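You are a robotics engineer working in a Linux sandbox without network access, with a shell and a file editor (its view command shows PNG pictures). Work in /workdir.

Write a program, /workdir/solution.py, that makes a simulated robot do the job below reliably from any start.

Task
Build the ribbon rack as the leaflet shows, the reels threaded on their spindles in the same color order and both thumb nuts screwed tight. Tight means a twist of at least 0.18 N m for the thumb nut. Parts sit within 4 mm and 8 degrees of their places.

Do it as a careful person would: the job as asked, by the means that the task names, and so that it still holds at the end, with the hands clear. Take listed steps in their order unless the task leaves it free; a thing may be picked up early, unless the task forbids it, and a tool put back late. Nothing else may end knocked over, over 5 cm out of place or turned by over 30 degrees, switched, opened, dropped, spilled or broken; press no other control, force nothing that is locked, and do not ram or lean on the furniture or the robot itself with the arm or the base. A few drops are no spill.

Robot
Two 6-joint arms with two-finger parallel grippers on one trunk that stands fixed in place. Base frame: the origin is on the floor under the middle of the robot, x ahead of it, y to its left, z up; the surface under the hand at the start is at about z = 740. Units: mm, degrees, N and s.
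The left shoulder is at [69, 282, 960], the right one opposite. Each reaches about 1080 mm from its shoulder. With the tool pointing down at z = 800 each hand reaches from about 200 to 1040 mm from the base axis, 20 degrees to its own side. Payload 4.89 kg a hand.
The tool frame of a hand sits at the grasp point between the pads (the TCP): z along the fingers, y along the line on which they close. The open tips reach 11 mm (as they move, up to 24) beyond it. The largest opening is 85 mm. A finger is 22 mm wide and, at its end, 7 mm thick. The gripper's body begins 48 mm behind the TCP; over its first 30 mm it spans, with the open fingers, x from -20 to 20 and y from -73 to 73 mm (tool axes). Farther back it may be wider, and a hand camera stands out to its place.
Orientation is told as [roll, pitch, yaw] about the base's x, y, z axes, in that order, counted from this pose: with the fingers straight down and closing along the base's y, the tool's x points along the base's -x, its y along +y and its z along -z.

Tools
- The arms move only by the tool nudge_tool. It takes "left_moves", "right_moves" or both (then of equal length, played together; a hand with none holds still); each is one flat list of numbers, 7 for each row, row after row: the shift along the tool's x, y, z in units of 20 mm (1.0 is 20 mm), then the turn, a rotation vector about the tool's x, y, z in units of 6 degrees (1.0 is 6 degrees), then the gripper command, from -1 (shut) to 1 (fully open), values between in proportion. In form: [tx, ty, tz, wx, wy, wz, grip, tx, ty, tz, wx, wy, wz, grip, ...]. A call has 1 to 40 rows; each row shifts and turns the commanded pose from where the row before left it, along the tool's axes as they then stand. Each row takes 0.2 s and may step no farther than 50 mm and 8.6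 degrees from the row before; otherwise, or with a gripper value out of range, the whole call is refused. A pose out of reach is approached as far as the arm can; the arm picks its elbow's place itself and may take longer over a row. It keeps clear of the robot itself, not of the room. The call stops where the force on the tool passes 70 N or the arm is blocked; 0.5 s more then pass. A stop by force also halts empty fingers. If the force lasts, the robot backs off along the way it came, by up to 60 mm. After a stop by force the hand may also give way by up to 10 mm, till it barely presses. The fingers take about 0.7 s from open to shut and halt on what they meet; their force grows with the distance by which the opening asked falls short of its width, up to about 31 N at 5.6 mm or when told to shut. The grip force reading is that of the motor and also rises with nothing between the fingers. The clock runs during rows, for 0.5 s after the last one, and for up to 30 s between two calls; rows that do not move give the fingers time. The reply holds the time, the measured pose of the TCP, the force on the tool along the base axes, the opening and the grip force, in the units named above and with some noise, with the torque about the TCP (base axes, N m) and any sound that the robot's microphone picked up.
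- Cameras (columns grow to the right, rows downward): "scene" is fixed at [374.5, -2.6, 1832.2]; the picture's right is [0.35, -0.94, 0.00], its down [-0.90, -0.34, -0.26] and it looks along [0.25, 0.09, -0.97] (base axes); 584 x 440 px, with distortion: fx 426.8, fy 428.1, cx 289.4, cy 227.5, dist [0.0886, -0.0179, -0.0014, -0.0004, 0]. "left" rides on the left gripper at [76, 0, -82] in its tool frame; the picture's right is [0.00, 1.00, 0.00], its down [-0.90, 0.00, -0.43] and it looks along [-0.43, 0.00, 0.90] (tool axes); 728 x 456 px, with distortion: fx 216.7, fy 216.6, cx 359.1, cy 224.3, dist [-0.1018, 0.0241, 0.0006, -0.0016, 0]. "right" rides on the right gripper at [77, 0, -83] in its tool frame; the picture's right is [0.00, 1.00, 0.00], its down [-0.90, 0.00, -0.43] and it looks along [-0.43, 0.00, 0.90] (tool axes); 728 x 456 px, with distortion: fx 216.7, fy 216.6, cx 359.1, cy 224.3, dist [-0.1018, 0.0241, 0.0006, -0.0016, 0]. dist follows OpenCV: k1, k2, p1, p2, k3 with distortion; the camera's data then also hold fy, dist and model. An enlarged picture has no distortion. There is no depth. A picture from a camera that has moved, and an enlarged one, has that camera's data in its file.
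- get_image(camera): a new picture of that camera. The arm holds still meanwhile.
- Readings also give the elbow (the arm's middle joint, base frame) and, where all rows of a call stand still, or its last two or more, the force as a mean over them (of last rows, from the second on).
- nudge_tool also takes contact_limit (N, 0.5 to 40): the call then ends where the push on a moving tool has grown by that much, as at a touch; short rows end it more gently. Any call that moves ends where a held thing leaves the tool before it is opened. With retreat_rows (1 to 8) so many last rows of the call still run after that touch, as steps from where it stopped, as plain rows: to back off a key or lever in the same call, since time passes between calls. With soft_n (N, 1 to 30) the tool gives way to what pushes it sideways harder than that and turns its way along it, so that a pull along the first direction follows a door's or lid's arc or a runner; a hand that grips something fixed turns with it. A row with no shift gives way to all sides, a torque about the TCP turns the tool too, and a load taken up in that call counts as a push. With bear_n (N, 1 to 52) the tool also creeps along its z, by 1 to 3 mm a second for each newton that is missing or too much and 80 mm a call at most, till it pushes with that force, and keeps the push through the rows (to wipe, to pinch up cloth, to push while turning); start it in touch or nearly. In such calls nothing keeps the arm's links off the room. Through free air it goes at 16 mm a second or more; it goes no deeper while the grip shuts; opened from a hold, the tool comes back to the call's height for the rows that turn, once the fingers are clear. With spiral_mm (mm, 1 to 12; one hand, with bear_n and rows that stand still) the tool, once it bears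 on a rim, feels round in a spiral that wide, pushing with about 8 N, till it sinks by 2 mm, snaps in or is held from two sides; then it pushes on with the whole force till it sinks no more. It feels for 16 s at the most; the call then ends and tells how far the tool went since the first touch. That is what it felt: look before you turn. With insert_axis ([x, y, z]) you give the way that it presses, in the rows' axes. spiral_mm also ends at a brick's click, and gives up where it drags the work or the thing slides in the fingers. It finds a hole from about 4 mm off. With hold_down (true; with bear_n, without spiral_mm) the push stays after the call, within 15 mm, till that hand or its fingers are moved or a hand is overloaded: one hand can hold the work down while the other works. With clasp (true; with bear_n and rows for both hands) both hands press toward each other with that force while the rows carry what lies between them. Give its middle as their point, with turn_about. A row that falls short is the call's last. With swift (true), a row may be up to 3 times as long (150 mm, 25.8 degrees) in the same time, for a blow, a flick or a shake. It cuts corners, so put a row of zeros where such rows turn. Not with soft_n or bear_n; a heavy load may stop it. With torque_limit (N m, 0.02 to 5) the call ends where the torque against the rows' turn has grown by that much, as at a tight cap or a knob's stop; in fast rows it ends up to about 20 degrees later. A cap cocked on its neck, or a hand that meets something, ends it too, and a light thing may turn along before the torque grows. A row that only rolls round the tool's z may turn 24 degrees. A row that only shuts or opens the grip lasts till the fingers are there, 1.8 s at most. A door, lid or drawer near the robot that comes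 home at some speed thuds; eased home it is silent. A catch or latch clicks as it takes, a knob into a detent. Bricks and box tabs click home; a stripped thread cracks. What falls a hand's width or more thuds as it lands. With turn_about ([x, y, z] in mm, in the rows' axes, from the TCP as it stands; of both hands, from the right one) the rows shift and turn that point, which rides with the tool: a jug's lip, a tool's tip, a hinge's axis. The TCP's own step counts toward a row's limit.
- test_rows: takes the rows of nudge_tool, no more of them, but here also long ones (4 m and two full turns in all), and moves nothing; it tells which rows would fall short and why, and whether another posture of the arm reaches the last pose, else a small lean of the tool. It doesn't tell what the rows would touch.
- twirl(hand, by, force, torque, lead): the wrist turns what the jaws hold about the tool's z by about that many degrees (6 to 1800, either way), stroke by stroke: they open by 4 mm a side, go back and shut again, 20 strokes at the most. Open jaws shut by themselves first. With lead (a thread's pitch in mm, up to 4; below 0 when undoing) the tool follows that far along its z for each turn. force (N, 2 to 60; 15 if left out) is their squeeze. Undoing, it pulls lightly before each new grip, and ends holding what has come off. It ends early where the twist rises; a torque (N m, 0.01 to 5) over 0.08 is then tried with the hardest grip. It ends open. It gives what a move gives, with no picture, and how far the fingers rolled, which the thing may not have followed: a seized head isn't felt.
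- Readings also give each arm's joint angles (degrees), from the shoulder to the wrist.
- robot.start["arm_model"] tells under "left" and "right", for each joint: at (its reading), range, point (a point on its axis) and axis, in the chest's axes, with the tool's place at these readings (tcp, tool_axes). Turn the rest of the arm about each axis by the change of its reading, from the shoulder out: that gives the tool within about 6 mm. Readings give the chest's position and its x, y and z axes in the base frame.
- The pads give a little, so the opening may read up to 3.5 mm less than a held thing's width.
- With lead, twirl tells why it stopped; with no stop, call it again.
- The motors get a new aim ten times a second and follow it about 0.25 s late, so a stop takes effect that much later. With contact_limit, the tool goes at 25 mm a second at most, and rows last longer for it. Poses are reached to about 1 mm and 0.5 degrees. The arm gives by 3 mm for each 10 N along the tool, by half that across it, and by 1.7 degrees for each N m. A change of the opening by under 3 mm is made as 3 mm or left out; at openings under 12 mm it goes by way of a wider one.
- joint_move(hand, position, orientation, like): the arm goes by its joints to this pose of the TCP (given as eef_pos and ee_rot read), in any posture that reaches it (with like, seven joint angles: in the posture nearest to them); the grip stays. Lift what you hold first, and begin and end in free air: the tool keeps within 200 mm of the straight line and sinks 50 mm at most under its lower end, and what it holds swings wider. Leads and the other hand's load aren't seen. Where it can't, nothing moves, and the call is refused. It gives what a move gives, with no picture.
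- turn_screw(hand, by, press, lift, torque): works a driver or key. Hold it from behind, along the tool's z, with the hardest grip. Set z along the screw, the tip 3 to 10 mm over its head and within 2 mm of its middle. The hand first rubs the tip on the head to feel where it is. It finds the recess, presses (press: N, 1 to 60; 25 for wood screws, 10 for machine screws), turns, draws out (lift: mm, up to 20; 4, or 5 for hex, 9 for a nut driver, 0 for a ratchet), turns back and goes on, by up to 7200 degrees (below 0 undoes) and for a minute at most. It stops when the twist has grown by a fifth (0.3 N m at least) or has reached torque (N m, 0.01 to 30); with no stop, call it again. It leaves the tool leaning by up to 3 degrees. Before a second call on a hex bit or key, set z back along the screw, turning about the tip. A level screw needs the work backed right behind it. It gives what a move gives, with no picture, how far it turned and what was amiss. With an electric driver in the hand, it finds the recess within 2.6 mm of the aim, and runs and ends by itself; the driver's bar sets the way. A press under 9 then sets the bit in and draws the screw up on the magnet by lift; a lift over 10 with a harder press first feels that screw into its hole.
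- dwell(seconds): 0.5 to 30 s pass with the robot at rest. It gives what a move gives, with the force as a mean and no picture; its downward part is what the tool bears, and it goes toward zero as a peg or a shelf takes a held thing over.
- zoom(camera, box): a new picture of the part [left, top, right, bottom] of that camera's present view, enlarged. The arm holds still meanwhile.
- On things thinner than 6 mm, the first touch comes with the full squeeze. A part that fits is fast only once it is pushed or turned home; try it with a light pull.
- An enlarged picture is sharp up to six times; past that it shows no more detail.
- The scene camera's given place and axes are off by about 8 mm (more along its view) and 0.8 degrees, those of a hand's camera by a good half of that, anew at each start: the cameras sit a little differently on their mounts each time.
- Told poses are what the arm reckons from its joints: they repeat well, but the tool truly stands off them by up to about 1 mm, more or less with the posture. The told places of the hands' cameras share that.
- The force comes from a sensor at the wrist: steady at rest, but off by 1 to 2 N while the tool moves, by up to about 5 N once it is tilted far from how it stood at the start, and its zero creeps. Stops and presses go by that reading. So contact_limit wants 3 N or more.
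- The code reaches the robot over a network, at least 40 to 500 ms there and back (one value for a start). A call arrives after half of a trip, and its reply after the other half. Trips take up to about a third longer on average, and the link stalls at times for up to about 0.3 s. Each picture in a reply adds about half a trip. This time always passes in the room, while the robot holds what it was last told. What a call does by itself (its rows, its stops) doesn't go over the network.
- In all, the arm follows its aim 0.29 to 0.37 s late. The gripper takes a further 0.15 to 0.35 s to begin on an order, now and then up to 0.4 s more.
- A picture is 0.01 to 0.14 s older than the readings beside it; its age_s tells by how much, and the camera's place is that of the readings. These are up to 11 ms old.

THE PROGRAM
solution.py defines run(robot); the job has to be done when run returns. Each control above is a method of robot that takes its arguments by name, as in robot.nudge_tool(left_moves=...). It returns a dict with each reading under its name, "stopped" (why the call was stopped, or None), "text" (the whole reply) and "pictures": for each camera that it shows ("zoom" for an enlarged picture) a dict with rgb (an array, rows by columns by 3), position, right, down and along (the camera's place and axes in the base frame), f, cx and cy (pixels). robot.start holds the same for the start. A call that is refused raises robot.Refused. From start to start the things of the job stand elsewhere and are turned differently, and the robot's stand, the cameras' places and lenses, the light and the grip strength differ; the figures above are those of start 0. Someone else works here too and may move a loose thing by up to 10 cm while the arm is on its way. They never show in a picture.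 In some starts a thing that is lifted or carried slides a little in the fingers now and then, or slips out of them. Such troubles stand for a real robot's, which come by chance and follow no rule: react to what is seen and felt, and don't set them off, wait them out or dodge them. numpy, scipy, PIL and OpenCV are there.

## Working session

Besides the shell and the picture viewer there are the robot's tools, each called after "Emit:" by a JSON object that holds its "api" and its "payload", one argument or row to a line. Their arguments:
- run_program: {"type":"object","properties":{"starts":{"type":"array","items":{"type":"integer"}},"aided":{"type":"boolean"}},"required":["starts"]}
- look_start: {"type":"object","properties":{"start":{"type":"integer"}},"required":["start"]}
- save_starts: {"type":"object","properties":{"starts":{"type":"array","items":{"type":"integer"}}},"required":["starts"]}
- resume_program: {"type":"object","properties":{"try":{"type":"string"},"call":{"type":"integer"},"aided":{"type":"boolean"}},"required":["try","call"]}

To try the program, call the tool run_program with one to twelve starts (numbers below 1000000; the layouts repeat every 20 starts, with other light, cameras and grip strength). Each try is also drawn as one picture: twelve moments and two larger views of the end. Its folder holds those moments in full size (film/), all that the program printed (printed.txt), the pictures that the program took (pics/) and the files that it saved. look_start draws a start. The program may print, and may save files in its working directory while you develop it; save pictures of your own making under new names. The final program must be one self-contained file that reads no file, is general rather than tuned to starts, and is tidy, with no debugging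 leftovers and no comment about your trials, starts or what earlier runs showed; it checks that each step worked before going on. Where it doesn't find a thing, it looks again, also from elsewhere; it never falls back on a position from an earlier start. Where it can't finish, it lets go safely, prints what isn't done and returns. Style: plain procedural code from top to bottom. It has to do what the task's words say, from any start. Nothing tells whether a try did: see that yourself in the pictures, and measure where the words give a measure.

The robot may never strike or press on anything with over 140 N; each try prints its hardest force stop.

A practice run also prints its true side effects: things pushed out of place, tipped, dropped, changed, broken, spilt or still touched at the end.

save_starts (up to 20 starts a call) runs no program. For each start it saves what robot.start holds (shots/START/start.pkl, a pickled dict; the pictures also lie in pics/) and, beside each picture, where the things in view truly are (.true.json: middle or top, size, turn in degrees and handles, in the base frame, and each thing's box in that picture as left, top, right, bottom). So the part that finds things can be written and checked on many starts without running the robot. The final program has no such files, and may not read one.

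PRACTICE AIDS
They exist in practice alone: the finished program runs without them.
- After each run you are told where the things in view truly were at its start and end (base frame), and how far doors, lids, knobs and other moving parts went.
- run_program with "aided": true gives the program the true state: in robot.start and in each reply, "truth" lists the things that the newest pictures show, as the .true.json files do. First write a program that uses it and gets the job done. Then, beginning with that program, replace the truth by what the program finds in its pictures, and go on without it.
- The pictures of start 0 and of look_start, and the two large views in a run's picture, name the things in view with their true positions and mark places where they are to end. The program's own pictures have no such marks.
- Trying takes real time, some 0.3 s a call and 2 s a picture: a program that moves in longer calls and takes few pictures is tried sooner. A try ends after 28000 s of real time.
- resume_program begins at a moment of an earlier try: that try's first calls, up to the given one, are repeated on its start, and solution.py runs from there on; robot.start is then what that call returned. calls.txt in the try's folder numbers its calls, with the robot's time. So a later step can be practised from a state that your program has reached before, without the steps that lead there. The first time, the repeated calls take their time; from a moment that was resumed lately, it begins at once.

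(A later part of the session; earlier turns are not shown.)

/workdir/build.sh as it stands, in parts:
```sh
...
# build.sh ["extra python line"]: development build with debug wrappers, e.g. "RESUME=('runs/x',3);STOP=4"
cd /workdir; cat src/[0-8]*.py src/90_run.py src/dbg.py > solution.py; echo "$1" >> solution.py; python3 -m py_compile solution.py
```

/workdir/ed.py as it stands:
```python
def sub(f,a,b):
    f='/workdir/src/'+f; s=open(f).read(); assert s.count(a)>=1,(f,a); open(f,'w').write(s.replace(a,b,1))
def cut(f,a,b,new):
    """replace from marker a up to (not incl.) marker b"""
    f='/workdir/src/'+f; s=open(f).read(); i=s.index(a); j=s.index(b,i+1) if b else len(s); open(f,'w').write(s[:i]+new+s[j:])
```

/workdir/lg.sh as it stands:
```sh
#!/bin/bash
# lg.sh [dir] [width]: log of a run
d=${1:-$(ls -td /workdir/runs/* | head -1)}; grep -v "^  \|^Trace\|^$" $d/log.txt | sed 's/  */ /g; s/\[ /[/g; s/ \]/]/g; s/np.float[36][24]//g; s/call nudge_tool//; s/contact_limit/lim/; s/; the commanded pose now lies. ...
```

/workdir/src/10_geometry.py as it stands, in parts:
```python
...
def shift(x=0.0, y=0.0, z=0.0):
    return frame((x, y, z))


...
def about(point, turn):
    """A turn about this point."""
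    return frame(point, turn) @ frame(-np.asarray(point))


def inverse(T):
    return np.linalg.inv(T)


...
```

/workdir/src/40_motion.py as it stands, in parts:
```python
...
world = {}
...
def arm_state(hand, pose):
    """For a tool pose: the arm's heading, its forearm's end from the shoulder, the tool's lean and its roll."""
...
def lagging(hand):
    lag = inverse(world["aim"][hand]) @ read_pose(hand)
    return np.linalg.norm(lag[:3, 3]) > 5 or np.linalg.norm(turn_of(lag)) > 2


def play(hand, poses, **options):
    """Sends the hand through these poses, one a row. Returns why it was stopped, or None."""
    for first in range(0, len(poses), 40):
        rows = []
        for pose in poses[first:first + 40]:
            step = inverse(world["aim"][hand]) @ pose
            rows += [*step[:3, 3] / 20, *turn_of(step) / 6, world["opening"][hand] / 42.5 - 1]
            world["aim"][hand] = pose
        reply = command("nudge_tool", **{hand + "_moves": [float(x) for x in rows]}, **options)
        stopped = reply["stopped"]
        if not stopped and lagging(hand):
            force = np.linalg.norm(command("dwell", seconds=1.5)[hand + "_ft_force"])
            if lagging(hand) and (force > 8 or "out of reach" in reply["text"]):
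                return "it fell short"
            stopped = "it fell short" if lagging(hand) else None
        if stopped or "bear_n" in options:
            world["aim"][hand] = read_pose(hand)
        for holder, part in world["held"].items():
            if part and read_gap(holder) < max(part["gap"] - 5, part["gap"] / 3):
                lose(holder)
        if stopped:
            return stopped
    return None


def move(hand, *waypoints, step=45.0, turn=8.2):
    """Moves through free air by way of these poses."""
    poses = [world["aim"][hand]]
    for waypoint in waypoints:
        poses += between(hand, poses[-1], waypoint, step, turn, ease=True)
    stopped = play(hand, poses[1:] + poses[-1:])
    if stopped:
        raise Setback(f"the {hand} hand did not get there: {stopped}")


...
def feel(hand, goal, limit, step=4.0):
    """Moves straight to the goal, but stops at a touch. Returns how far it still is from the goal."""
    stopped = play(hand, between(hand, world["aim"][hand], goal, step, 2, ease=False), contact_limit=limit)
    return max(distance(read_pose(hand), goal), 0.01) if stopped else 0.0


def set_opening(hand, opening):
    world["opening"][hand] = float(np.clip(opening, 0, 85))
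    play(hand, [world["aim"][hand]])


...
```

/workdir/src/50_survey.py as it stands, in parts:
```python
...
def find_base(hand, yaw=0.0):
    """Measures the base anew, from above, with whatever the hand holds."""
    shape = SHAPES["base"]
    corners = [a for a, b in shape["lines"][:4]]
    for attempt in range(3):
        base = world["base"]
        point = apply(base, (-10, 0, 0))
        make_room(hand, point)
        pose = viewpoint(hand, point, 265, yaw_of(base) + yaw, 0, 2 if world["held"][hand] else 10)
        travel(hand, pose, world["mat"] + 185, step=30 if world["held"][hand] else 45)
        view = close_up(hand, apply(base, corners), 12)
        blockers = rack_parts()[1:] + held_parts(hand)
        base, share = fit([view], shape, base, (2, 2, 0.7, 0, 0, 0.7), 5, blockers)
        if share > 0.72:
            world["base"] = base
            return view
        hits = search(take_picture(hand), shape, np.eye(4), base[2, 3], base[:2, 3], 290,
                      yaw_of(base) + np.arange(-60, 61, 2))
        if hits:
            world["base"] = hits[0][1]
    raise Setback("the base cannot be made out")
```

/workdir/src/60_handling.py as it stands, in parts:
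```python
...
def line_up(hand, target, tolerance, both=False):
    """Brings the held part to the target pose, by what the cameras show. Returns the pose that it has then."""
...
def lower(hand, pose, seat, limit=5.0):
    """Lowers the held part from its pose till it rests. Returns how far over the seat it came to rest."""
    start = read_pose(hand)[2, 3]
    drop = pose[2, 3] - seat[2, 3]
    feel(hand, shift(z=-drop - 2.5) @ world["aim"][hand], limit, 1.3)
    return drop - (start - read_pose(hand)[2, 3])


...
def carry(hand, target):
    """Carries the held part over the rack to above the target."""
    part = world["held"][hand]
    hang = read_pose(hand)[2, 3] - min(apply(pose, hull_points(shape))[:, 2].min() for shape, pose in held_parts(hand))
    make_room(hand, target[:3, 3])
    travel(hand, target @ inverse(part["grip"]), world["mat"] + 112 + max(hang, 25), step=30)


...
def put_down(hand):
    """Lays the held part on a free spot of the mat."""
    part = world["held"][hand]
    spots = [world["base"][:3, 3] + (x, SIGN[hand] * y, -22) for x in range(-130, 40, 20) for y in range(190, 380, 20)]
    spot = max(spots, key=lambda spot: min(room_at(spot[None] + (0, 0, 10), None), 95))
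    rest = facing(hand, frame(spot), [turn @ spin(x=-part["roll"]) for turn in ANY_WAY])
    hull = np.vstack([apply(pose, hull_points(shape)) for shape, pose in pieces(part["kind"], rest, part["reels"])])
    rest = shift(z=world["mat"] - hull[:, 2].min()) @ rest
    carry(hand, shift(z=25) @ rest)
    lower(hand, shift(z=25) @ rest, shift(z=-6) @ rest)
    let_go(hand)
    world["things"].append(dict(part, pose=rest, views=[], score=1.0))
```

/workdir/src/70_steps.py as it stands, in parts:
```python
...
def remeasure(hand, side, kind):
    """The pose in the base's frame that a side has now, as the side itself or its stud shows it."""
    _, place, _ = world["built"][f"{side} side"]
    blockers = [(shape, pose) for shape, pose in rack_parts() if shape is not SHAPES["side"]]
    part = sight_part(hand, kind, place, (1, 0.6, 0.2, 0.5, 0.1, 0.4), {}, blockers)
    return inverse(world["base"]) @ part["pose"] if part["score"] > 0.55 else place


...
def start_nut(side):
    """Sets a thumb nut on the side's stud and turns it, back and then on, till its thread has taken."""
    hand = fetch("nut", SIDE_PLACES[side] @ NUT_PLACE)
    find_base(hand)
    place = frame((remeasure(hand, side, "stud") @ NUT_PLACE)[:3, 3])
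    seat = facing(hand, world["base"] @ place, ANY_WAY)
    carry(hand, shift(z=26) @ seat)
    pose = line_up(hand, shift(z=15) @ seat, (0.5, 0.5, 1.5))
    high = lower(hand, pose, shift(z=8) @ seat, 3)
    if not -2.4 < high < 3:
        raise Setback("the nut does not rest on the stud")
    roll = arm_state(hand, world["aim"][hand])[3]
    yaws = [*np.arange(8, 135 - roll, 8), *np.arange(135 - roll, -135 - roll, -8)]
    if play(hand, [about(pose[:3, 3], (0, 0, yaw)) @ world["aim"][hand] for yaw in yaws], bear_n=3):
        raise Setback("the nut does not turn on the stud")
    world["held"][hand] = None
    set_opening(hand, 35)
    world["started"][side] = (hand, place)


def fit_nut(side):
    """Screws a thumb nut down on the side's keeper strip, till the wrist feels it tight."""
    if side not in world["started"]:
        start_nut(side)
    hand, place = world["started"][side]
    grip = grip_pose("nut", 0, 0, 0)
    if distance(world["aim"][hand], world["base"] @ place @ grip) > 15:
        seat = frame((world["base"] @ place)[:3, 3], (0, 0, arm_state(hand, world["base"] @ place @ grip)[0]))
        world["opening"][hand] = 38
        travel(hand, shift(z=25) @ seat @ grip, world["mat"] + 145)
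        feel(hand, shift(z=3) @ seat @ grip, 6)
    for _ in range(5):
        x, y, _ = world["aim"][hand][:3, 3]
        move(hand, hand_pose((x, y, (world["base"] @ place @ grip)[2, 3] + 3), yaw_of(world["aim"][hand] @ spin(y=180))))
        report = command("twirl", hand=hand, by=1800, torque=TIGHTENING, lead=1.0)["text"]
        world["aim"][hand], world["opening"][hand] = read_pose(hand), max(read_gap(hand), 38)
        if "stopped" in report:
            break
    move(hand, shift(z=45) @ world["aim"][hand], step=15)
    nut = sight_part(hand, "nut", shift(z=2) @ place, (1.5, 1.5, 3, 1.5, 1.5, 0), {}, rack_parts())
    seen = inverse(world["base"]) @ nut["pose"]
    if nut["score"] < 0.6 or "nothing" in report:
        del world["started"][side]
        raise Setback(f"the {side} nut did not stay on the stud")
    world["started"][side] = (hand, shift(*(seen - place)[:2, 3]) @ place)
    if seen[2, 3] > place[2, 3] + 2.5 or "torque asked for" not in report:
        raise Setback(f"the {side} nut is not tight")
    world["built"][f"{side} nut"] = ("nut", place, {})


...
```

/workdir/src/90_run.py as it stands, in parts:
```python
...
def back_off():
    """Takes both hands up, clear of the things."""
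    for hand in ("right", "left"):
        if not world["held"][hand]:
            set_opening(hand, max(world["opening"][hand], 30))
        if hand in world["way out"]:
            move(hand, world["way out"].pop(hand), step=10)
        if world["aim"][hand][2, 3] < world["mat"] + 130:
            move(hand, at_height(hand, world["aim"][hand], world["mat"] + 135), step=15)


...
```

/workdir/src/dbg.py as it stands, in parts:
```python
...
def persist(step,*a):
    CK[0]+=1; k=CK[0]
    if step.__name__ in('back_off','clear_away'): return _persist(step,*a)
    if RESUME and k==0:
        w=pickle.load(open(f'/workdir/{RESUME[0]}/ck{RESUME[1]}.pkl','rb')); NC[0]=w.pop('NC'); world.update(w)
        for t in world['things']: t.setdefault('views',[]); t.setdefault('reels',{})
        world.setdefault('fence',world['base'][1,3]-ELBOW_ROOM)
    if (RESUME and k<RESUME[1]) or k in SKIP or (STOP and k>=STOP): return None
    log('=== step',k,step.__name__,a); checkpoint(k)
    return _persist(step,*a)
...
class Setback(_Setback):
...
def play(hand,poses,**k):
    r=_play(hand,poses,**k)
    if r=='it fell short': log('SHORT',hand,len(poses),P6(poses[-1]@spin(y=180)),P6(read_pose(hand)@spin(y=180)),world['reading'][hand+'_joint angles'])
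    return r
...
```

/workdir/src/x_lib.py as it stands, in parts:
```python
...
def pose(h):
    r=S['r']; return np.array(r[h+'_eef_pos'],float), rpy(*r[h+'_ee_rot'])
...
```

Emit:
{"api": "resume_program", "payload": {
  "try": "014_start3",
  "call": 89,
  "aided": true
}}

```text
start 3: the program ran to its end; ended at 848 s after 284 calls; force stops 9, the hardest at 112 N; side effects: ribbon strip is still touched; ribbon nut is still touched; picture: runs/023_start3/film.png
truly, at the start (base frame, mm): rack base middle [785.0, -100.0, 759.0], turned -90.0 degrees; slotted side middle [825.0, 55.0, 793.0], turned -90.0 degrees; keeper strip middle [563.0, 238.0, 748.0], turned 8.0 degrees; slotted side middle [825.0, 115.0, 793.0], turned -90.0 degrees; keeper strip middle [720.0, 94.0, 756.0], turned -154.0 degrees; spindle middle [815.0, 236.0, 765.0], turned 90.0 degrees; ribbon reel middle [973.0, -362.0, 751.0], turned -146.0 degrees; ribbon reel middle [616.0, -70.0, 759.0], turned -24.0 degrees; ribbon reel middle [749.0, -371.0, 759.0], turned 31.0 degrees; ribbon reel middle [871.0, -251.0, 759.0], turned 104.0 degrees; spindle middle [815.0, 286.0, 765.0], turned 90.0 degrees; ribbon reel middle [574.0, -407.0, 757.0], turned -71.0 degrees; ribbon reel middle [670.0, -523.0, 759.0], turned 122.0 degrees; ribbon reel middle [746.0, -244.0, 759.0], turned 12.0 degrees; ribbon reel middle [799.0, -539.0, 757.0], turned 101.0 degrees; guide hoop middle [635.0, 85.0, 774.0], turned -90.0 degrees
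truly, at the end (base frame, mm): rack base middle [783.0, -109.0, 759.0], turned -88.0 degrees; slotted side middle [800.0, -178.0, 797.0], turned -88.0 degrees; keeper strip middle [657.0, -319.0, 821.0], turned 149.0 degrees; slotted side middle [653.0, -316.0, 794.0], turned 149.0 degrees; keeper strip middle [799.0, -177.0, 825.0], turned 92.0 degrees; spindle middle [815.0, 236.0, 765.0], turned 90.0 degrees; ribbon reel middle [973.0, -362.0, 751.0], turned -146.0 degrees; ribbon reel middle [616.0, -70.0, 759.0], turned -24.0 degrees; ribbon reel middle [749.0, -371.0, 759.0], turned 31.0 degrees; ribbon reel middle [871.0, -251.0, 759.0], turned 104.0 degrees; spindle middle [815.0, 286.0, 765.0], turned 90.0 degrees; ribbon reel middle [574.0, -407.0, 757.0], turned -71.0 degrees; ribbon reel middle [670.0, -523.0, 759.0], turned 122.0 degrees; ribbon reel middle [746.0, -244.0, 759.0], turned 12.0 degrees; ribbon reel middle [799.0, -539.0, 757.0], turned 101.0 degrees; guide hoop middle [635.0, 85.0, 774.0], turned -90.0 degrees
Stopped, as the right hand did not get there: it fell short. Not done: the left thumb nut, the guide hoop.
```

```bash
cd /workdir && ./lg.sh runs/023_start3 230; grep "  call" runs/023_start3/log.txt | wc -l
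```

```text
[89 173s] === step 5 fit_keeper ('right',)
[94 185s] examine right keeper@721,94,763 t0 0.88 -> ('keeper@721,95,764 t0 0.96', 1.0, 'TE', '[0.6 1.3 0.3]')
[98 194s]  right {'lim': 6} [719.5, 96.3, 780.9] F [0.2, 0.1, 0.2] gap 25.2 | 
[100 198s] pick right keeper@721,95,764 t0 0.86 [720.63 95.28 764. -0.05 0.04 116.39] gap 16.0 share 1.0
[102 204s] find_base [785.95 -98.99 769.79 0. 0. 0.13] 0.99
[106 209s] sight_part side [0.84 0.16 -0.21 -0.17 0.04 0.16] 0.72 TE [1. 1.5 1.7]
[109 213s] measure_held right keeper [-0.51 0.46 -16.54 -0.07 0.09 0.3] 0.97 TE [1.1 0.5 0.6]
[111 216s] measure_held right keeper [-0.37 0.2 -16.45 -0.12 0.2 0.28] 0.95 TE [1.1 1.2 0.6]
[111 216s] line_up right err [-0.05 -0.32 0.16] [-0.33 -0.02 0.15]
[112 220s]  right {'lim': 5.0} [799.2, -167.9, 849.6] F [-0.3, 0.0, 4.2] gap 16.0 | 
[112 220s] lower high -1.04
[118 229s] sight_part keeper [-0.32 -0.44 -1.63 0.71 0.04 0.01] 0.94 TE [0.8 1.2 -0.2]
[118 229s] === step 6 fit_keeper ('left',)
[123 238s] examine right keeper@563,238,755 t0 0.58 -> ('keeper@555,238,748 t90 0.84', 0.97, 'TE', '[0.1 0.6 0.]')
[127 247s]  right {'lim': 6} [558.5, 278.1, 767.6] F [-0.2, 0.1, 0.4] gap 25.6 | 
[129 251s] pick right keeper@555,238,748 t90 0.74 [555.46 237.6 748.02 72.4 -63.98 -64.01] gap 16.0 share 0.98
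[134 263s] measure_held right keeper [-39.59 8.54 -19.33 0.15 -126.8 -127.69] 0.93 TE [0.1 0.9 1.]
[134 263s] line_up right err [-0.85 -0.71 -0.21] [0.8 -0.3 -0.15]
[136 269s]  left {'lim': 6} [664.6, -87.4, 967.1] F [0.5, 1.2, 0.8] gap 33.2 | 
[140 278s] hand_over left
[142 280s] find_base [785.61 -99.02 769.96 0. 0. 0.05] 0.98
[146 285s] sight_part side [-0.4 -0.09 0.2 -0.05 -0.04 0.05] 0.88 TE [0.9 0.5 0.5]
[149 289s] measure_held left keeper [1.7 0.06 -18.8 0.74 -0.02 179.89] 0.99 TE [1.5 0.5 0.1]
[151 292s] measure_held left keeper [1.74 0.17 -18.85 0.64 0.09 179.92] 0.97 TE [1.5 0.2 0.]
[151 292s] line_up left err [-0.44 -0.42 -0.24] [0.06 -0.2 0.17]
[152 297s]  left {'lim': 5.0} [797.1, -30.7, 851.7] F [0.1, 0.3, 1.6] gap 16.0 | row 20: touch
[152 297s] lower high -0.14
[158 305s] sight_part keeper [-0.37 -0.23 0.07 -0.28 0.05 0.32] 0.95 TE [0.5 0.4 0.3]
[158 305s] === step 7 fit_nut ('right',)
[163 315s] examine right nut@654,-305,786 t4 0.93 -> ('nut@651,-305,762 t0 0.92', 0.94)
[167 322s]  right {'lim': 6} [651.3, -304.8, 777.4] F [0.1, 0.1, 0.2] gap 34.8 | 
[169 325s] pick right nut@651,-305,762 t0 0.82 [651.24 -305. 762.05 0.02 0.03 0.] gap 25.2 share 0.88
[171 330s] find_base [785.91 -99.01 769.93 0. 0. 0.14] 0.98
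[175 335s] sight_part stud [0.9 -0.02 -0.01 0.01 0. -0.] 0.86
[178 339s] measure_held right nut [0. 0.38 -14.84 0. -0.09 0.04] 0.93
[180 341s] measure_held right nut [0.18 -0.1 -15.14 -0.03 -0.1 0.06] 0.93
[180 341s] line_up right err [-0.17 0.15 -0.69] [-0.02 -0.01 -0.18]
[181 344s]  right {'lim': 3} [798.9, -167.7, 869.2] F [-0.1, 0.1, 0.1] gap 25.2 | 
[181 344s] lower high -2.49
[181 344s] SETBACK the nut does not rest on the stud
[187 355s] measure_held right nut [-0.39 0.49 -13.99 0.02 1.05 0.01] 0.93
[190 362s] find_base [785.81 -98.91 769.79 0. 0. 0.14] 0.99
[194 366s] sight_part stud [0.15 -0.09 0.01 0.04 0. -0.] 0.78
[197 370s] measure_held right nut [-2.04 0.28 -17.06 -0.14 -1.9 -0.02] 1.0
[199 373s] measure_held right nut [-1.87 0.76 -16.98 -0.26 -1.95 -0.02] 0.99
[201 375s] measure_held right nut [-1.82 0.21 -16.9 -0.23 -1.91 -0.04] 0.99
[203 377s] measure_held right nut [-2. 0.7 -17.18 -0.3 -1.98 -0.04] 0.98
[203 377s] line_up right err [-0.66 0.4 -0.3] [0.06 0.14 -0.09]
[204 380s]  right {'lim': 3} [800.4, -167.3, 871.4] F [1.9, -0.4, -0.9] gap 25.2 | 
[204 380s] lower high -2.1
[205 389s]  right {'bear_n': 3} [800.6, -169.7, 868.5] F [0.4, -0.8, 0.3] gap 25.2 | 
[206 391s]  right {'bear_n': 3} [796.6, -170.7, 868.3] F [0.8, -0.8, 3.6] gap 25.2 | 
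[209 461s] call twirl right {'hand': 'right', 'by': 1800, 'torque': 0.25, 'lead': 1.0} [799.7, -168.6, 864.4] F [0.9, 0.3, 0.0] gap 38.4 | fingers rolled: 920.0 / strokes: 6
[211 528s] call twirl right {'hand': 'right', 'by': 1800, 'torque': 0.25, 'lead': 1.0} [798.8, -169.0, 865.7] F [0.2, -0.3, 0.5] gap 38.0 | fingers rolled: 900.0 / strokes: 6
[213 555s] call twirl right {'hand': 'right', 'by': 1800, 'torque': 0.25, 'lead': 1.0} [799.3, -168.9, 866.8] F [0.2, -0.5, 0.7] gap 38.0 | fingers rolled: 102.0 / strokes: 3 / stopped: the twist at the wrist rose to the torque as
[218 561s] sight_part nut [0.42 -0.38 -2.89 0.01 0.8 -0.] 0.93
[218 561s] === step 8 fit_nut ('left',)
[222 568s] examine right nut@658,-212,759 t4 0.75 -> ('nut@658,-210,762 t0 0.90', 0.91)
[226 575s]  right {'lim': 6} [659.0, -210.7, 777.9] F [0.8, -0.3, 0.7] gap 35.2 | 
[228 579s] pick right nut@658,-210,762 t0 0.80 [658.08 -210.13 762.1 -0.02 0.1 0.] gap 26.0 share 0.87
[230 583s] find_base [785.5 -99.02 769.61 0. 0. 0.18] 1.0
[234 588s] sight_part stud [0.57 0.13 -0.01 -0. 0. 0.] 0.97
[237 592s] measure_held right nut [-1.04 0.66 -15.63 0.02 0.23 -0.02] 0.95
[239 594s] measure_held right nut [-1.14 0.41 -15.08 0.02 0.22 0.] 0.96
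[241 597s] measure_held right nut [-1.04 0.27 -15.57 -0.02 0.22 -0.02] 0.94
[243 599s] measure_held right nut [-0.98 0.33 -15.19 -0.01 0.24 -0.02] 0.93
[243 599s] line_up right err [-0.59 0.55 0.76] [0.4 -0.37 0.01]
[244 601s]  right {'lim': 3} [799.6, -29.4, 871.5] F [-0.1, -0.4, -1.0] gap 26.0 | row 7: touch
[244 601s] lower high 1.86
[245 610s]  right {'bear_n': 3} [799.4, -29.7, 866.8] F [-2.4, -0.3, 2.5] gap 25.6 | 
[246 613s]  right {'bear_n': 3} [799.0, -30.2, 866.4] F [-0.3, 0.4, 2.3] gap 25.6 | 
[247 615s] call dwell right {'seconds': 1.5} [799.0, -30.2, 866.4] F [-0.2, 0.3, 2.5] gap 25.6 | 
[247 615s] SHORT right 51 [798.7 -29.89 871.5 -0.38 -0.69 -110.46] [799. -30.2 866.4 -0.41 -0.43 -110.3] [18.7, 54.6, 0.0, 49.9, 104.2, 90.4, 129.0]
[247 615s] SETBACK the nut does not turn on the stud
[253 627s] measure_held right nut [0.24 0.74 -13.81 -0.17 -2.3 -0.03] 0.99
[256 634s] find_base [785.97 -98.84 770.1 0. 0. 0.11] 0.8
[260 639s] sight_part stud [0.34 0.02 0.01 0.01 0. 0.] 0.26
[263 645s] call dwell right {'seconds': 1.5} [799.4, -29.2, 884.3] F [-2.2, 0.2, 17.2] gap 25.6 | 
[263 645s] SHORT right 4 [800.03 -30.35 875.78 -0.17 2.32 15.11] [799.4 -29.2 884.3 -0.25 1.89 14.9] [18.6, 55.1, 0.0, 45.7, 99.0, 89.9, 3.7]
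[263 645s] SETBACK the right hand did not get there: it fell short
[266 653s]  right {} [657.3, -310.0, 853.2] F [-2.4, 0.4, 4.7] gap 24.8 | stops so far: 1, the hardest at 70 N / row 21: the force on the tool passed its limit at 70 N (the readings are from after the stop)
[266 653s] SETBACK the right hand did not get there: row 21: the force on the tool passed its limit at 70 N (the readings are from after the stop); the commanded pose is now the measured one
[267 654s]  right {} [657.4, -309.8, 881.0] F [0.6, -0.2, -1.7] gap 24.8 | stops so far: 1, the hardest at 70 N
[268 656s]  left {} [428.9, 389.3, 986.4] F [0.0, -0.4, -0.1] gap 29.6 | stops so far: 1, the hardest at 70 N
[269 659s]  right {} [668.1, -97.9, 915.2] F [-0.3, -1.2, -1.5] gap 24.8 | stops so far: 1, the hardest at 70 N
[270 664s]  left {} [729.5, 51.6, 1029.6] F [0.0, 0.7, 0.5] gap 29.6 | stops so far: 1, the hardest at 70 N
[272 664s] measure_held right nut [-2.98 0.29 -3.02 -0.09 1.3 -0.01] 0.94
[273 668s]  left {} [428.8, 388.9, 986.3] F [0.4, -0.5, 0.3] gap 29.6 | stops so far: 1, the hardest at 70 N
[274 671s]  right {} [845.1, -98.4, 948.1] F [-0.2, -0.3, -1.4] gap 24.8 | stops so far: 1, the hardest at 70 N
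[277 674s]  right {} [842.9, -104.6, 947.6] F [0.0, -0.4, -1.0] gap 24.8 | stops so far: 1, the hardest at 70 N
[278 674s] find_base [784.82 -105.66 769.89 0. 0. 1.62] 0.79
[279 676s]  right {} [865.2, 6.5, 917.6] F [0.2, -0.6, -1.8] gap 24.8 | stops so far: 1, the hardest at 70 N
[281 678s]  right {} [839.3, -60.4, 932.4] F [1.0, 0.0, -2.0] gap 24.8 | stops so far: 1, the hardest at 70 N
[282 678s] sight_part stud [-0.34 0.12 -0. -0. -0. 0.] 0.22
[283 681s]  right {} [801.6, -35.7, 875.4] F [0.6, 1.2, 5.8] gap 24.8 | stops so far: 1, the hardest at 70 N
[284 683s]  right {} [802.2, -35.9, 875.1] F [0.3, 0.8, 22.7] gap 24.8 | stops so far: 1, the hardest at 70 N
[285 685s] call dwell right {'seconds': 1.5} [802.2, -35.9, 875.0] F [0.3, 0.6, 23.2] gap 24.8 | stops so far: 1, the hardest at 70 N
[285 685s] SHORT right 4 [799.22 -36.11 865.14 0.28 -1.28 16.62] [802.2 -35.9 875. -0.51 -1.39 16.29] [18.3, 53.4, 0.0, 51.2, 105.9, 90.7, 2.0]
[285 685s] SETBACK the right hand did not get there: it fell short
[286 687s]  right {} [801.2, -36.2, 878.7] F [0.2, 0.0, -1.3] gap 24.8 | stops so far: 1, the hardest at 70 N
[287 688s]  left {} [429.0, 388.8, 986.4] F [0.3, -0.7, 0.3] gap 29.6 | stops so far: 1, the hardest at 70 N
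[288 691s]  right {} [669.2, -105.6, 904.6] F [0.5, -0.1, -1.4] gap 24.8 | stops so far: 1, the hardest at 70 N
[289 695s]  left {} [728.9, 45.1, 1029.2] F [-0.4, 1.4, 0.2] gap 29.6 | stops so far: 1, the hardest at 70 N
[291 695s] measure_held right nut [-2.41 0.52 -3.04 -0.1 1.98 -0.03] 0.94
[292 699s]  left {} [428.2, 388.6, 986.3] F [0.3, -0.9, 0.1] gap 29.6 | stops so far: 1, the hardest at 70 N
[293 702s]  right {} [843.6, -103.8, 947.7] F [-0.5, -0.2, -0.9] gap 24.8 | stops so far: 1, the hardest at 70 N
[294 702s] find_base [784.62 -105.8 770.27 0. 0. 1.64] 0.83
[295 705s]  right {} [864.7, 5.5, 918.3] F [0.0, -0.9, -1.6] gap 24.8 | stops so far: 1, the hardest at 70 N
[297 707s]  right {} [839.8, -61.3, 933.0] F [1.0, 0.2, -1.7] gap 24.8 | stops so far: 1, the hardest at 70 N
[298 707s] sight_part stud [-0.26 -0.03 -0. 0.05 -0. 0.] 0.24
[299 710s]  right {} [801.3, -36.9, 875.7] F [0.7, 0.5, 3.2] gap 24.8 | stops so far: 1, the hardest at 70 N
[300 711s]  right {} [801.8, -36.8, 875.4] F [-0.6, -0.8, 22.9] gap 24.8 | stops so far: 1, the hardest at 70 N
[301 713s] call dwell right {'seconds': 1.5} [801.9, -36.6, 875.3] F [-0.4, -0.8, 22.9] gap 24.8 | stops so far: 1, the hardest at 70 N
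[301 713s] SHORT right 4 [798.85 -36.33 865.49 0.37 -1.97 16.64] [801.9 -36.6 875.3 -0.61 -2.12 16.38] [18.4, 52.9, 0.0, 52.3, 107.1, 90.9, 1.9]
[301 713s] SETBACK the right hand did not get there: it fell short
[302 715s]  right {} [801.2, -36.7, 879.3] F [0.2, -0.1, -1.6] gap 24.8 | stops so far: 1, the hardest at 70 N
[303 716s]  left {} [428.4, 388.6, 986.3] F [0.0, -0.4, -0.2] gap 29.6 | stops so far: 1, the hardest at 70 N
[304 719s]  right {} [668.9, -106.3, 905.2] F [0.4, 0.0, -1.0] gap 24.8 | stops so far: 1, the hardest at 70 N
[305 724s]  left {} [728.3, 45.2, 1030.1] F [0.1, 0.6, 0.5] gap 29.6 | stops so far: 1, the hardest at 70 N
[307 724s] measure_held right nut [-2.19 0.29 -3.26 -0.12 2.54 -0.03] 0.94
[308 728s]  left {} [427.6, 388.6, 986.7] F [0.3, -0.5, 0.3] gap 29.6 | stops so far: 1, the hardest at 70 N
[309 731s]  right {} [842.8, -104.7, 948.6] F [-0.2, -0.2, -1.2] gap 24.8 | stops so far: 1, the hardest at 70 N
[310 731s] find_base [784.94 -105.57 770.11 0. 0. 1.65] 0.87
[311 733s]  right {} [864.6, 5.8, 918.4] F [0.3, -0.8, -1.6] gap 24.8 | stops so far: 1, the hardest at 70 N
[313 736s]  right {} [839.8, -61.3, 933.1] F [1.1, 0.4, -2.1] gap 24.8 | stops so far: 1, the hardest at 70 N
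[314 736s] sight_part stud [0.07 -0.07 0. 0.04 0. -0.] 0.22
[315 738s]  right {} [800.8, -36.7, 875.6] F [0.7, -0.4, 3.9] gap 24.8 | stops so far: 1, the hardest at 70 N
[316 740s]  right {} [801.6, -36.9, 875.2] F [-0.4, -0.2, 22.4] gap 24.8 | stops so far: 1, the hardest at 70 N
[317 742s] call dwell right {'seconds': 1.5} [801.7, -37.0, 875.2] F [-0.3, 0.1, 22.1] gap 24.8 | stops so far: 1, the hardest at 70 N
[317 742s] SHORT right 4 [799.03 -36.13 865.35 0.44 -2.53 16.65] [801.7 -37. 875.2 -0.45 -2.5 16.28] [18.3, 52.6, 0.0, 53.0, 108.0, 90.8, 2.0]
[317 742s] SETBACK the right hand did not get there: it fell short
[318 744s]  right {} [801.0, -37.1, 879.0] F [0.1, -0.4, -1.6] gap 24.8 | stops so far: 1, the hardest at 70 N
[319 745s]  left {} [427.9, 388.6, 986.5] F [0.4, 0.1, 0.1] gap 29.6 | stops so far: 1, the hardest at 70 N
[320 748s]  right {} [668.5, -106.9, 905.6] F [0.7, -0.2, -1.8] gap 24.8 | stops so far: 1, the hardest at 70 N
[321 752s]  left {} [728.8, 45.2, 1029.4] F [0.1, 0.9, 0.0] gap 29.6 | stops so far: 1, the hardest at 70 N
[323 752s] measure_held right nut [-2.18 0.8 -3.09 -0.12 3.27 -0.04] 0.96
[324 756s]  left {} [427.3, 388.5, 986.4] F [0.5, -0.3, 0.5] gap 29.6 | stops so far: 1, the hardest at 70 N
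[325 760s]  right {} [843.8, -104.4, 947.9] F [0.0, 0.1, -1.4] gap 24.8 | stops so far: 1, the hardest at 70 N
[326 760s] find_base [784.97 -105.58 769.91 0. 0. 1.65] 0.86
[327 762s]  right {} [864.6, 5.5, 918.2] F [0.5, -0.7, -2.3] gap 24.8 | stops so far: 1, the hardest at 70 N
[329 764s]  right {} [839.7, -60.8, 933.3] F [1.3, 0.1, -2.1] gap 24.8 | stops so far: 1, the hardest at 70 N
[330 764s] sight_part stud [0.37 -0.03 0.01 0. 0. -0.] 0.25
[331 767s]  right {} [801.2, -37.0, 875.6] F [0.1, 0.8, 5.0] gap 24.8 | stops so far: 1, the hardest at 70 N
[332 768s]  right {} [801.5, -36.8, 875.3] F [0.3, 1.2, 22.8] gap 24.8 | stops so far: 1, the hardest at 70 N
[333 770s] call dwell right {'seconds': 1.5} [801.5, -36.9, 875.3] F [0.6, 1.0, 22.3] gap 24.8 | stops so far: 1, the hardest at 70 N
[333 770s] SHORT right 4 [798.98 -36.15 865.08 0.58 -3.26 16.65] [801.5 -36.9 875.3 -0.44 -3.31 16.37] [18.4, 52.1, 0.0, 54.2, 109.4, 91.0, 1.9]
[333 770s] SETBACK the right hand did not get there: it fell short
[334 772s]  right {} [801.0, -36.9, 879.1] F [0.6, -0.5, -1.9] gap 24.8 | stops so far: 1, the hardest at 70 N
[335 773s]  left {} [427.5, 388.5, 986.4] F [0.1, -0.4, 0.5] gap 29.6 | stops so far: 1, the hardest at 70 N
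[336 776s]  right {} [668.3, -106.3, 905.6] F [1.0, 0.1, -2.1] gap 24.8 | stops so far: 1, the hardest at 70 N
[337 781s]  left {} [728.9, 45.3, 1029.1] F [-0.1, 1.2, 0.4] gap 29.6 | stops so far: 1, the hardest at 70 N
[339 781s] measure_held right nut [-2.38 0.35 -3.41 -0.17 3.74 0.04] 0.96
[340 785s]  left {} [427.2, 388.2, 985.9] F [0.1, -0.4, 0.3] gap 29.6 | stops so far: 1, the hardest at 70 N
[341 788s]  right {} [843.6, -104.7, 948.8] F [-0.1, -0.3, -1.4] gap 24.8 | stops so far: 1, the hardest at 70 N
[342 788s] find_base [784.9 -105.65 770.08 0. 0. 1.63] 0.84
[343 790s]  right {} [865.0, 5.4, 918.3] F [0.2, -0.3, -1.8] gap 24.8 | stops so far: 1, the hardest at 70 N
[345 792s]  right {} [839.1, -61.7, 933.5] F [1.1, 0.0, -2.2] gap 24.8 | stops so far: 1, the hardest at 70 N
[346 792s] sight_part stud [0.38 -0.15 0. 0.01 0. 0.] 0.24
[347 795s]  right {} [800.8, -37.1, 875.9] F [0.5, 0.4, 3.8] gap 24.8 | stops so far: 1, the hardest at 70 N
[348 797s]  right {} [801.7, -36.9, 875.2] F [0.1, 0.9, 22.6] gap 24.8 | stops so far: 1, the hardest at 70 N
[349 799s] call dwell right {'seconds': 1.5} [801.8, -37.0, 875.2] F [-0.3, 0.7, 22.7] gap 24.8 | stops so far: 1, the hardest at 70 N
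[349 799s] SHORT right 4 [798.76 -36.26 865.36 0.7 -3.67 16.63] [801.8 -37. 875.2 -0.21 -3.48 16.37] [18.3, 52.0, 0.0, 54.5, 109.9, 90.8, 1.9]
[349 799s] SETBACK the right hand did not get there: it fell short
[350 801s]  right {} [800.4, -37.5, 879.3] F [-0.1, -0.1, -2.0] gap 24.8 | stops so far: 1, the hardest at 70 N
[351 802s]  left {} [427.3, 388.1, 985.9] F [0.0, -0.2, 0.3] gap 29.6 | stops so far: 1, the hardest at 70 N
[352 807s]  right {} [661.5, -317.4, 853.3] F [-1.0, 1.5, 4.5] gap 24.8 | stops so far: 2, the hardest at 109 N / row 22: the force on the tool passed its limit at 109 N (the readings are from after the stop)
[352 807s] SETBACK the right hand did not get there: row 22: the force on the tool passed its limit at 109 N (the readings are from after the stop); the commanded pose is now the measured one
[353 808s]  right {} [661.5, -317.4, 882.0] F [0.5, -0.1, -1.9] gap 24.8 | stops so far: 2, the hardest at 109 N
[354 810s]  left {} [427.3, 388.1, 985.9] F [-0.2, -0.5, 0.5] gap 29.6 | stops so far: 2, the hardest at 109 N
[355 813s]  right {} [660.2, -316.7, 853.4] F [-0.5, 1.2, 5.2] gap 25.2 | stops so far: 3, the hardest at 109 N / row 12: the force on the tool passed its limit at 108 N (the readings are from after the stop)
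[355 813s] SETBACK the right hand did not get there: row 12: the force on the tool passed its limit at 108 N (the readings are from after the stop); the commanded pose is now the measured one
[356 814s]  right {} [660.2, -316.8, 882.5] F [0.6, -0.5, -2.7] gap 25.2 | stops so far: 3, the hardest at 109 N
[357 815s]  left {} [427.3, 388.1, 985.9] F [-0.1, -0.5, -0.1] gap 29.6 | stops so far: 3, the hardest at 109 N
[358 818s]  right {} [660.4, -317.2, 853.4] F [-2.6, -0.2, 4.7] gap 25.2 | stops so far: 4, the hardest at 109 N / row 12: the force on the tool passed its limit at 81 N (the readings are from after the stop)
[358 818s] SETBACK the right hand did not get there: row 12: the force on the tool passed its limit at 81 N (the readings are from after the stop); the commanded pose is now the measured one
[359 820s]  right {} [659.7, -316.9, 882.5] F [0.6, -0.4, -2.5] gap 25.2 | stops so far: 4, the hardest at 109 N
[360 821s]  left {} [427.3, 388.1, 985.9] F [0.2, -0.1, 0.7] gap 29.6 | stops so far: 4, the hardest at 109 N
[361 824s]  right {} [659.1, -317.4, 853.5] F [-1.7, -0.3, 4.8] gap 25.2 | stops so far: 5, the hardest at 109 N / row 12: the force on the tool passed its limit at 99 N (the readings are from after the stop)
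[361 824s] SETBACK the right hand did not get there: row 12: the force on the tool passed its limit at 99 N (the readings are from after the stop); the commanded pose is now the measured one
[362 826s]  right {} [659.2, -317.3, 881.6] F [0.4, -0.2, -1.7] gap 25.2 | stops so far: 5, the hardest at 109 N
[363 827s]  left {} [427.3, 388.1, 985.9] F [0.3, -0.2, 0.1] gap 29.6 | stops so far: 5, the hardest at 109 N
[364 830s]  right {} [660.3, -318.2, 853.6] F [-1.6, 0.4, 5.1] gap 25.2 | stops so far: 6, the hardest at 112 N / row 12: the force on the tool passed its limit at 112 N (the readings are from after the stop)
[364 830s] SETBACK the right hand did not get there: row 12: the force on the tool passed its limit at 112 N (the readings are from after the stop); the commanded pose is now the measured one
[365 832s]  right {} [659.9, -318.9, 882.2] F [-0.1, -0.5, -2.3] gap 25.2 | stops so far: 6, the hardest at 112 N
[366 833s]  left {} [427.3, 388.1, 985.9] F [0.3, -0.2, 0.3] gap 29.6 | stops so far: 6, the hardest at 112 N
[367 836s]  right {} [659.3, -319.1, 853.6] F [-2.3, -0.8, 4.9] gap 25.2 | stops so far: 7, the hardest at 112 N / row 12: the force on the tool passed its limit at 96 N (the readings are from after the stop)
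[367 836s] SETBACK the right hand did not get there: row 12: the force on the tool passed its limit at 96 N (the readings are from after the stop); the commanded pose is now the measured one
[368 838s]  right {} [658.8, -319.8, 883.0] F [0.4, -0.5, -2.3] gap 25.2 | stops so far: 7, the hardest at 112 N
[369 839s]  left {} [427.3, 388.1, 985.9] F [0.1, -0.2, 0.4] gap 29.6 | stops so far: 7, the hardest at 112 N
[370 842s]  right {} [659.2, -319.4, 853.7] F [-2.2, -0.3, 4.4] gap 25.2 | stops so far: 8, the hardest at 112 N / row 12: the force on the tool passed its limit at 109 N (the readings are from after the stop)
[370 842s] SETBACK the right hand did not get there: row 12: the force on the tool passed its limit at 109 N (the readings are from after the stop); the commanded pose is now the measured one
[371 844s]  right {} [658.9, -318.9, 881.6] F [0.3, 0.1, -2.2] gap 25.2 | stops so far: 8, the hardest at 112 N
[372 844s]  left {} [427.3, 388.1, 985.9] F [-0.2, -0.1, 0.5] gap 29.6 | stops so far: 8, the hardest at 112 N
[373 848s]  right {} [659.9, -319.6, 853.5] F [-1.9, -0.1, 5.0] gap 25.2 | stops so far: 9, the hardest at 112 N / row 12: the force on the tool passed its limit at 108 N (the readings are from after the stop)
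[373 848s] SETBACK the right hand did not get there: row 12: the force on the tool passed its limit at 108 N (the readings are from after the stop); the commanded pose is now the measured one
[373 848s] real time 499.87271904945374
100
```

View /workdir/runs/023_start3/film.png

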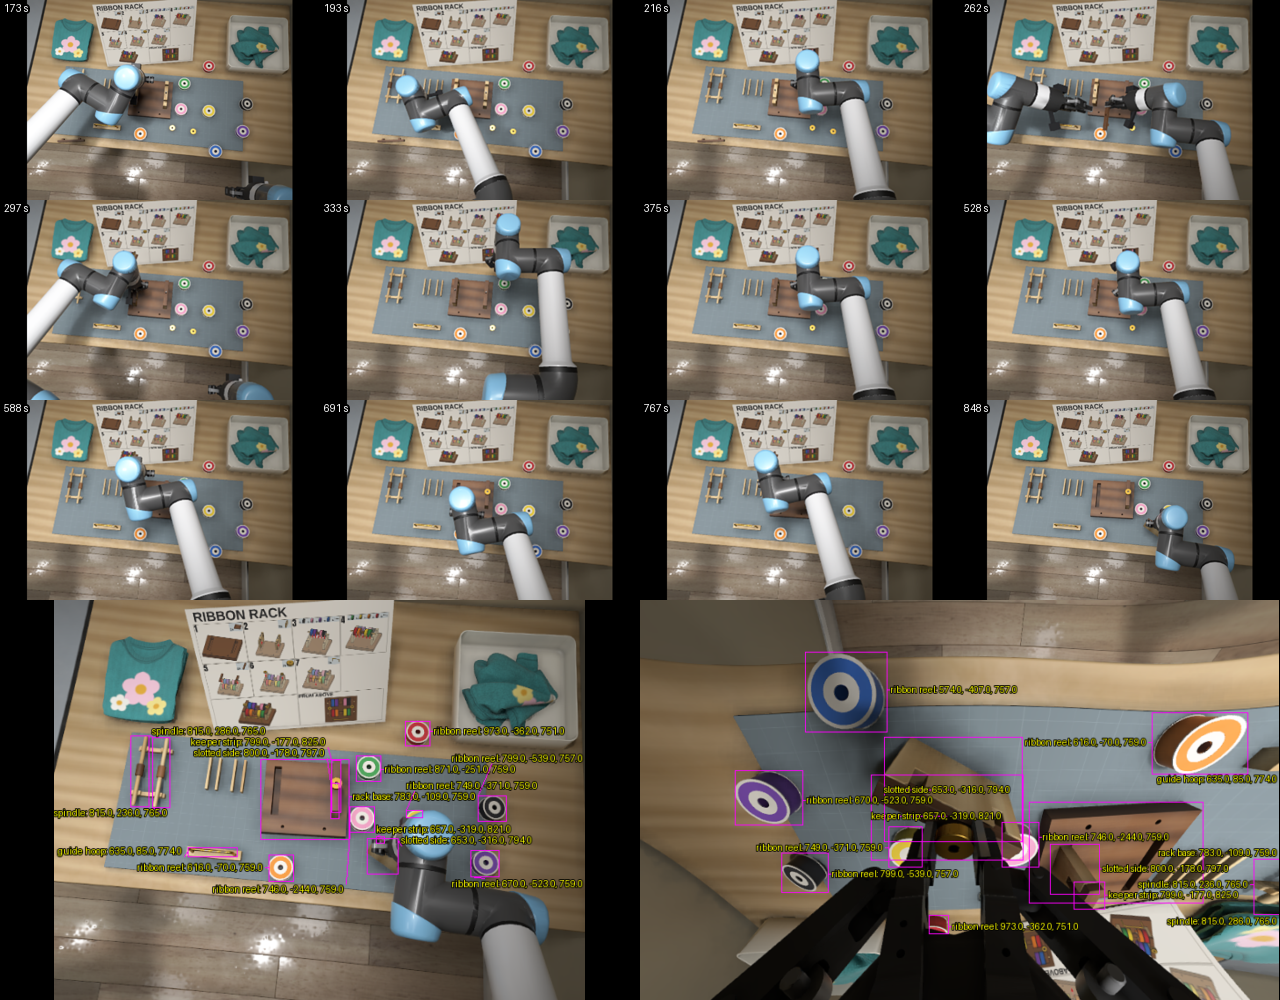

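```bash
cd /workdir && python3 - <<'E'
from ed import *
sub('40_motion.py','''        if not stopped and lagging(hand):
''','''        if not stopped and "bear_n" not in options and lagging(hand):
''')
sub('40_motion.py','step=45.0, turn=8.2','step=40.0, turn=8.2')
sub('50_survey.py','step=30 if world["held"][hand] else 45','step=30')
cut('70_steps.py','''    pose = line_up(hand, shift(z=15) @ seat''','''def fit_nut''','''    pose = line_up(hand, shift(z=15) @ seat, (0.7, 0.7, 1.5))
    if not -2.3 < lower(hand, pose, shift(z=5) @ seat, 3) < 6.5:
        raise Setback("the nut does not rest on the stud")
    world["held"][hand] = None
    world["started"][side] = (hand, place)
    for roll in (135, -135):
        turn = roll - arm_state(hand, world["aim"][hand])[3]
        yaws = np.arange(1, abs(turn) // 8 + 1) * 8 * np.sign(turn)
        play(hand, [about(pose[:3, 3], (0, 0, yaw)) @ world["aim"][hand] for yaw in yaws], bear_n=3)
    set_opening(hand, 35)


''')
sub('60_handling.py','''    carry(hand, shift(z=25) @ rest)
    lower(hand, shift(z=25) @ rest, shift(z=-6) @ rest)
''','''    carry(hand, shift(z=110) @ rest)
    feel(hand, shift(z=-8) @ rest @ inverse(part["grip"]), 5)
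''')
sub('70_steps.py','''    return inverse(world["base"]) @ part["pose"] if part["score"] > 0.55 else place
''','''    if part["score"] < 0.45:
        raise Setback(f"the {side} side is not seen in its place")
    return inverse(world["base"]) @ part["pose"]
''')
sub('90_run.py','set_opening(hand, max(world["opening"][hand], 30))','set_opening(hand, max(world["opening"][hand], 35))')
sub('dbg.py',"        world.setdefault('fence'","        for n,(a,b,c) in world['built'].items():\n            if a=='side': b[2,3]=54\n        world.setdefault('fence'")
E
./build.sh "RESUME=('runs/014_start3',3);SKIP=(3,4,6,8);HOOP_PLACE=frame((-72.5,0,34),(0,0,90))"
```

```text
(no output)
```

Emit:
{"api": "resume_program", "payload": {
  "try": "014_start3",
  "call": 89,
  "aided": true
}}

```text
start 3: the program ran to its end; ended at 544 s after 116 calls; force stops 0; side effects: none; picture: runs/024_start3/film.png
truly, at the start (base frame, mm): rack base middle [785.0, -100.0, 759.0], turned -90.0 degrees; slotted side middle [825.0, 55.0, 793.0], turned -90.0 degrees; keeper strip middle [563.0, 238.0, 748.0], turned 8.0 degrees; slotted side middle [825.0, 115.0, 793.0], turned -90.0 degrees; keeper strip middle [720.0, 94.0, 756.0], turned -154.0 degrees; spindle middle [815.0, 236.0, 765.0], turned 90.0 degrees; ribbon reel middle [973.0, -362.0, 751.0], turned -146.0 degrees; ribbon reel middle [616.0, -70.0, 759.0], turned -24.0 degrees; ribbon reel middle [749.0, -371.0, 759.0], turned 31.0 degrees; ribbon reel middle [871.0, -251.0, 759.0], turned 104.0 degrees; spindle middle [815.0, 286.0, 765.0], turned 90.0 degrees; ribbon reel middle [574.0, -407.0, 757.0], turned -71.0 degrees; ribbon reel middle [670.0, -523.0, 759.0], turned 122.0 degrees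; ribbon reel middle [746.0, -244.0, 759.0], turned 12.0 degrees; ribbon reel middle [799.0, -539.0, 757.0], turned 101.0 degrees; guide hoop middle [635.0, 85.0, 774.0], turned -90.0 degrees
truly, at the end (base frame, mm): rack base middle [785.0, -100.0, 759.0], turned -90.0 degrees; slotted side middle [798.0, -168.0, 797.0], turned -89.0 degrees; keeper strip middle [563.0, 238.0, 748.0], turned 8.0 degrees; slotted side middle [798.0, -31.0, 797.0], turned -90.0 degrees; keeper strip middle [799.0, -168.0, 825.0], turned 90.0 degrees; spindle middle [815.0, 236.0, 765.0], turned 90.0 degrees; ribbon reel middle [973.0, -362.0, 751.0], turned -146.0 degrees; ribbon reel middle [616.0, -70.0, 759.0], turned -24.0 degrees; ribbon reel middle [749.0, -371.0, 759.0], turned 31.0 degrees; ribbon reel middle [871.0, -251.0, 759.0], turned 104.0 degrees; spindle middle [815.0, 286.0, 765.0], turned 90.0 degrees; ribbon reel middle [574.0, -407.0, 757.0], turned -71.0 degrees; ribbon reel middle [670.0, -523.0, 759.0], turned 122.0 degrees; ribbon reel middle [746.0, -244.0, 759.0], turned 12.0 degrees; ribbon reel middle [799.0, -539.0, 757.0], turned 101.0 degrees; guide hoop middle [713.0, -99.0, 778.0], turned -89.0 degrees
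The ribbon rack is built.
```

```bash
cd /workdir && ./lg.sh "" 200 | tail -n +12 | head -70
```

```text
[114 223s] lower high 0.96
[120 231s] sight_part keeper [0.3 0.67 -0.53 0.35 -0.46 -0.22] 0.94 TE [0.8 0.9 -0.3]
[120 231s] === step 7 fit_nut ('right',)
[124 237s] examine right nut@654,-305,786 t4 0.93 -> ('nut@651,-305,762 t0 0.88', 0.89)
[128 244s]  right {'lim': 6} [651.1, -304.8, 777.8] F [0.3, 0.1, 0.6] gap 34.8 | 
[130 247s] pick right nut@651,-305,762 t0 0.78 [651.32 -305.03 762.07 -0.01 -0.07 0.] gap 25.2 share 0.88
[132 252s] find_base [785.7 -99.1 769.45 0. 0. 0.16] 0.99
[136 257s] sight_part stud [1.34 -0.23 0.01 0.04 0. -0.] 0.82
[139 261s] measure_held right nut [-0.88 0.28 -16.14 -0.02 0.41 -0.03] 0.93
[141 264s] measure_held right nut [-0.75 0.33 -16.22 -0.05 0.41 -0.02] 0.93
[141 264s] line_up right err [0.11 -0.19 0.42] [-0.24 -0.06 0.22]
[142 266s]  right {'lim': 3} [799.6, -168.2, 874.8] F [-0.6, 0.1, 0.9] gap 25.2 | row 6: touch
[142 266s] lower high 7.12
[142 266s] SETBACK the nut does not rest on the stud
[148 276s] measure_held right nut [-0.57 0.29 -16.56 -0.11 1.6 0.06] 0.94
[151 284s] find_base [785.76 -98.84 769.97 0. 0. 0.16] 1.0
[155 289s] sight_part stud [1.31 -0.33 0.29 -0.37 0.01 -0.] 0.93
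[158 293s] measure_held right nut [-0.4 0.17 -16.5 -0.3 1.6 0.] 0.91
[160 295s] measure_held right nut [-0.4 0.04 -16.77 -0.31 1.6 -0.02] 0.93
[160 295s] line_up right err [-0.12 -0.48 0.47] [0.28 0.08 -0.06]
[161 297s]  right {'lim': 3} [799.3, -167.8, 874.6] F [-0.1, 0.0, -0.3] gap 25.2 | row 6: touch
[161 297s] lower high 5.57
[162 301s]  right {'bear_n': 3} [799.5, -167.9, 869.6] F [-0.2, -0.1, 0.9] gap 26.0 | 
[163 309s]  right {'bear_n': 3} [799.2, -167.5, 868.8] F [0.5, 0.0, 1.3] gap 26.0 | 
[166 379s] call twirl right {'hand': 'right', 'by': 1800, 'torque': 0.25, 'lead': 1.0} [799.2, -167.9, 863.3] F [0.2, 0.5, 0.1] gap 38.8 | fingers rolled: 920.0 / strokes: 6
[168 446s] call twirl right {'hand': 'right', 'by': 1800, 'torque': 0.25, 'lead': 1.0} [799.0, -167.6, 864.8] F [0.7, -0.2, -0.4] gap 38.8 | fingers rolled: 900.0 / strokes: 6
[170 473s] call twirl right {'hand': 'right', 'by': 1800, 'torque': 0.25, 'lead': 1.0} [798.4, -167.7, 866.1] F [0.7, -0.1, -0.4] gap 39.2 | fingers rolled: 84.0 / strokes: 3 / stopped: the twist at t
[175 480s] sight_part nut [-0.07 -0. -2.04 0.38 0.61 0.] 0.9
[175 480s] === step 9 fit_hoop ()
[179 486s] examine right hoop@635,84,798 t0 0.93 -> ('hoop@636,86,798 t0 0.92', 0.9, 'TE', '[0.6 1.2 0.8]')
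[183 494s]  right {'lim': 6} [635.7, 86.9, 815.3] F [0.8, -0.3, 0.2] gap 20.0 | 
[185 497s] pick right hoop@636,86,798 t0 0.82 [635.71 86.27 798.34 0.08 0.17 90.22] gap 6.0 share 0.98
[189 507s] measure_held right hoop [-0.4 0.15 -16.96 -0.05 0.39 -0.16] 1.0 TE [0.7 0.8 -0.2]
[192 514s] find_base [785.58 -98.7 770.08 0. 0. 0.31] 0.99
[195 521s] measure_held right hoop [-0.68 -0.65 -17.15 0.24 0.46 -0.09] 0.98 TE [0.9 0.4 -6.9]
[197 523s] measure_held right hoop [-0.68 -0.59 -17.24 0.21 0.46 -0.17] 0.98 TE [0.9 1.3 -6.4]
[197 523s] line_up right err [-0.09 0.44 -0.02] [-0.06 0.21 0.12]
[198 528s]  right {'lim': 5.0} [712.4, -98.1, 818.9] F [0.4, 0.4, 0.1] gap 5.6 | 
[198 528s] lower high -2.42
[204 539s] sight_part hoop [0.56 -0.4 -1.17 -0.06 0.08 0.38] 0.96 TE [0.5 0.4 1.4]
[205 544s] real time 214.3480920791626
```

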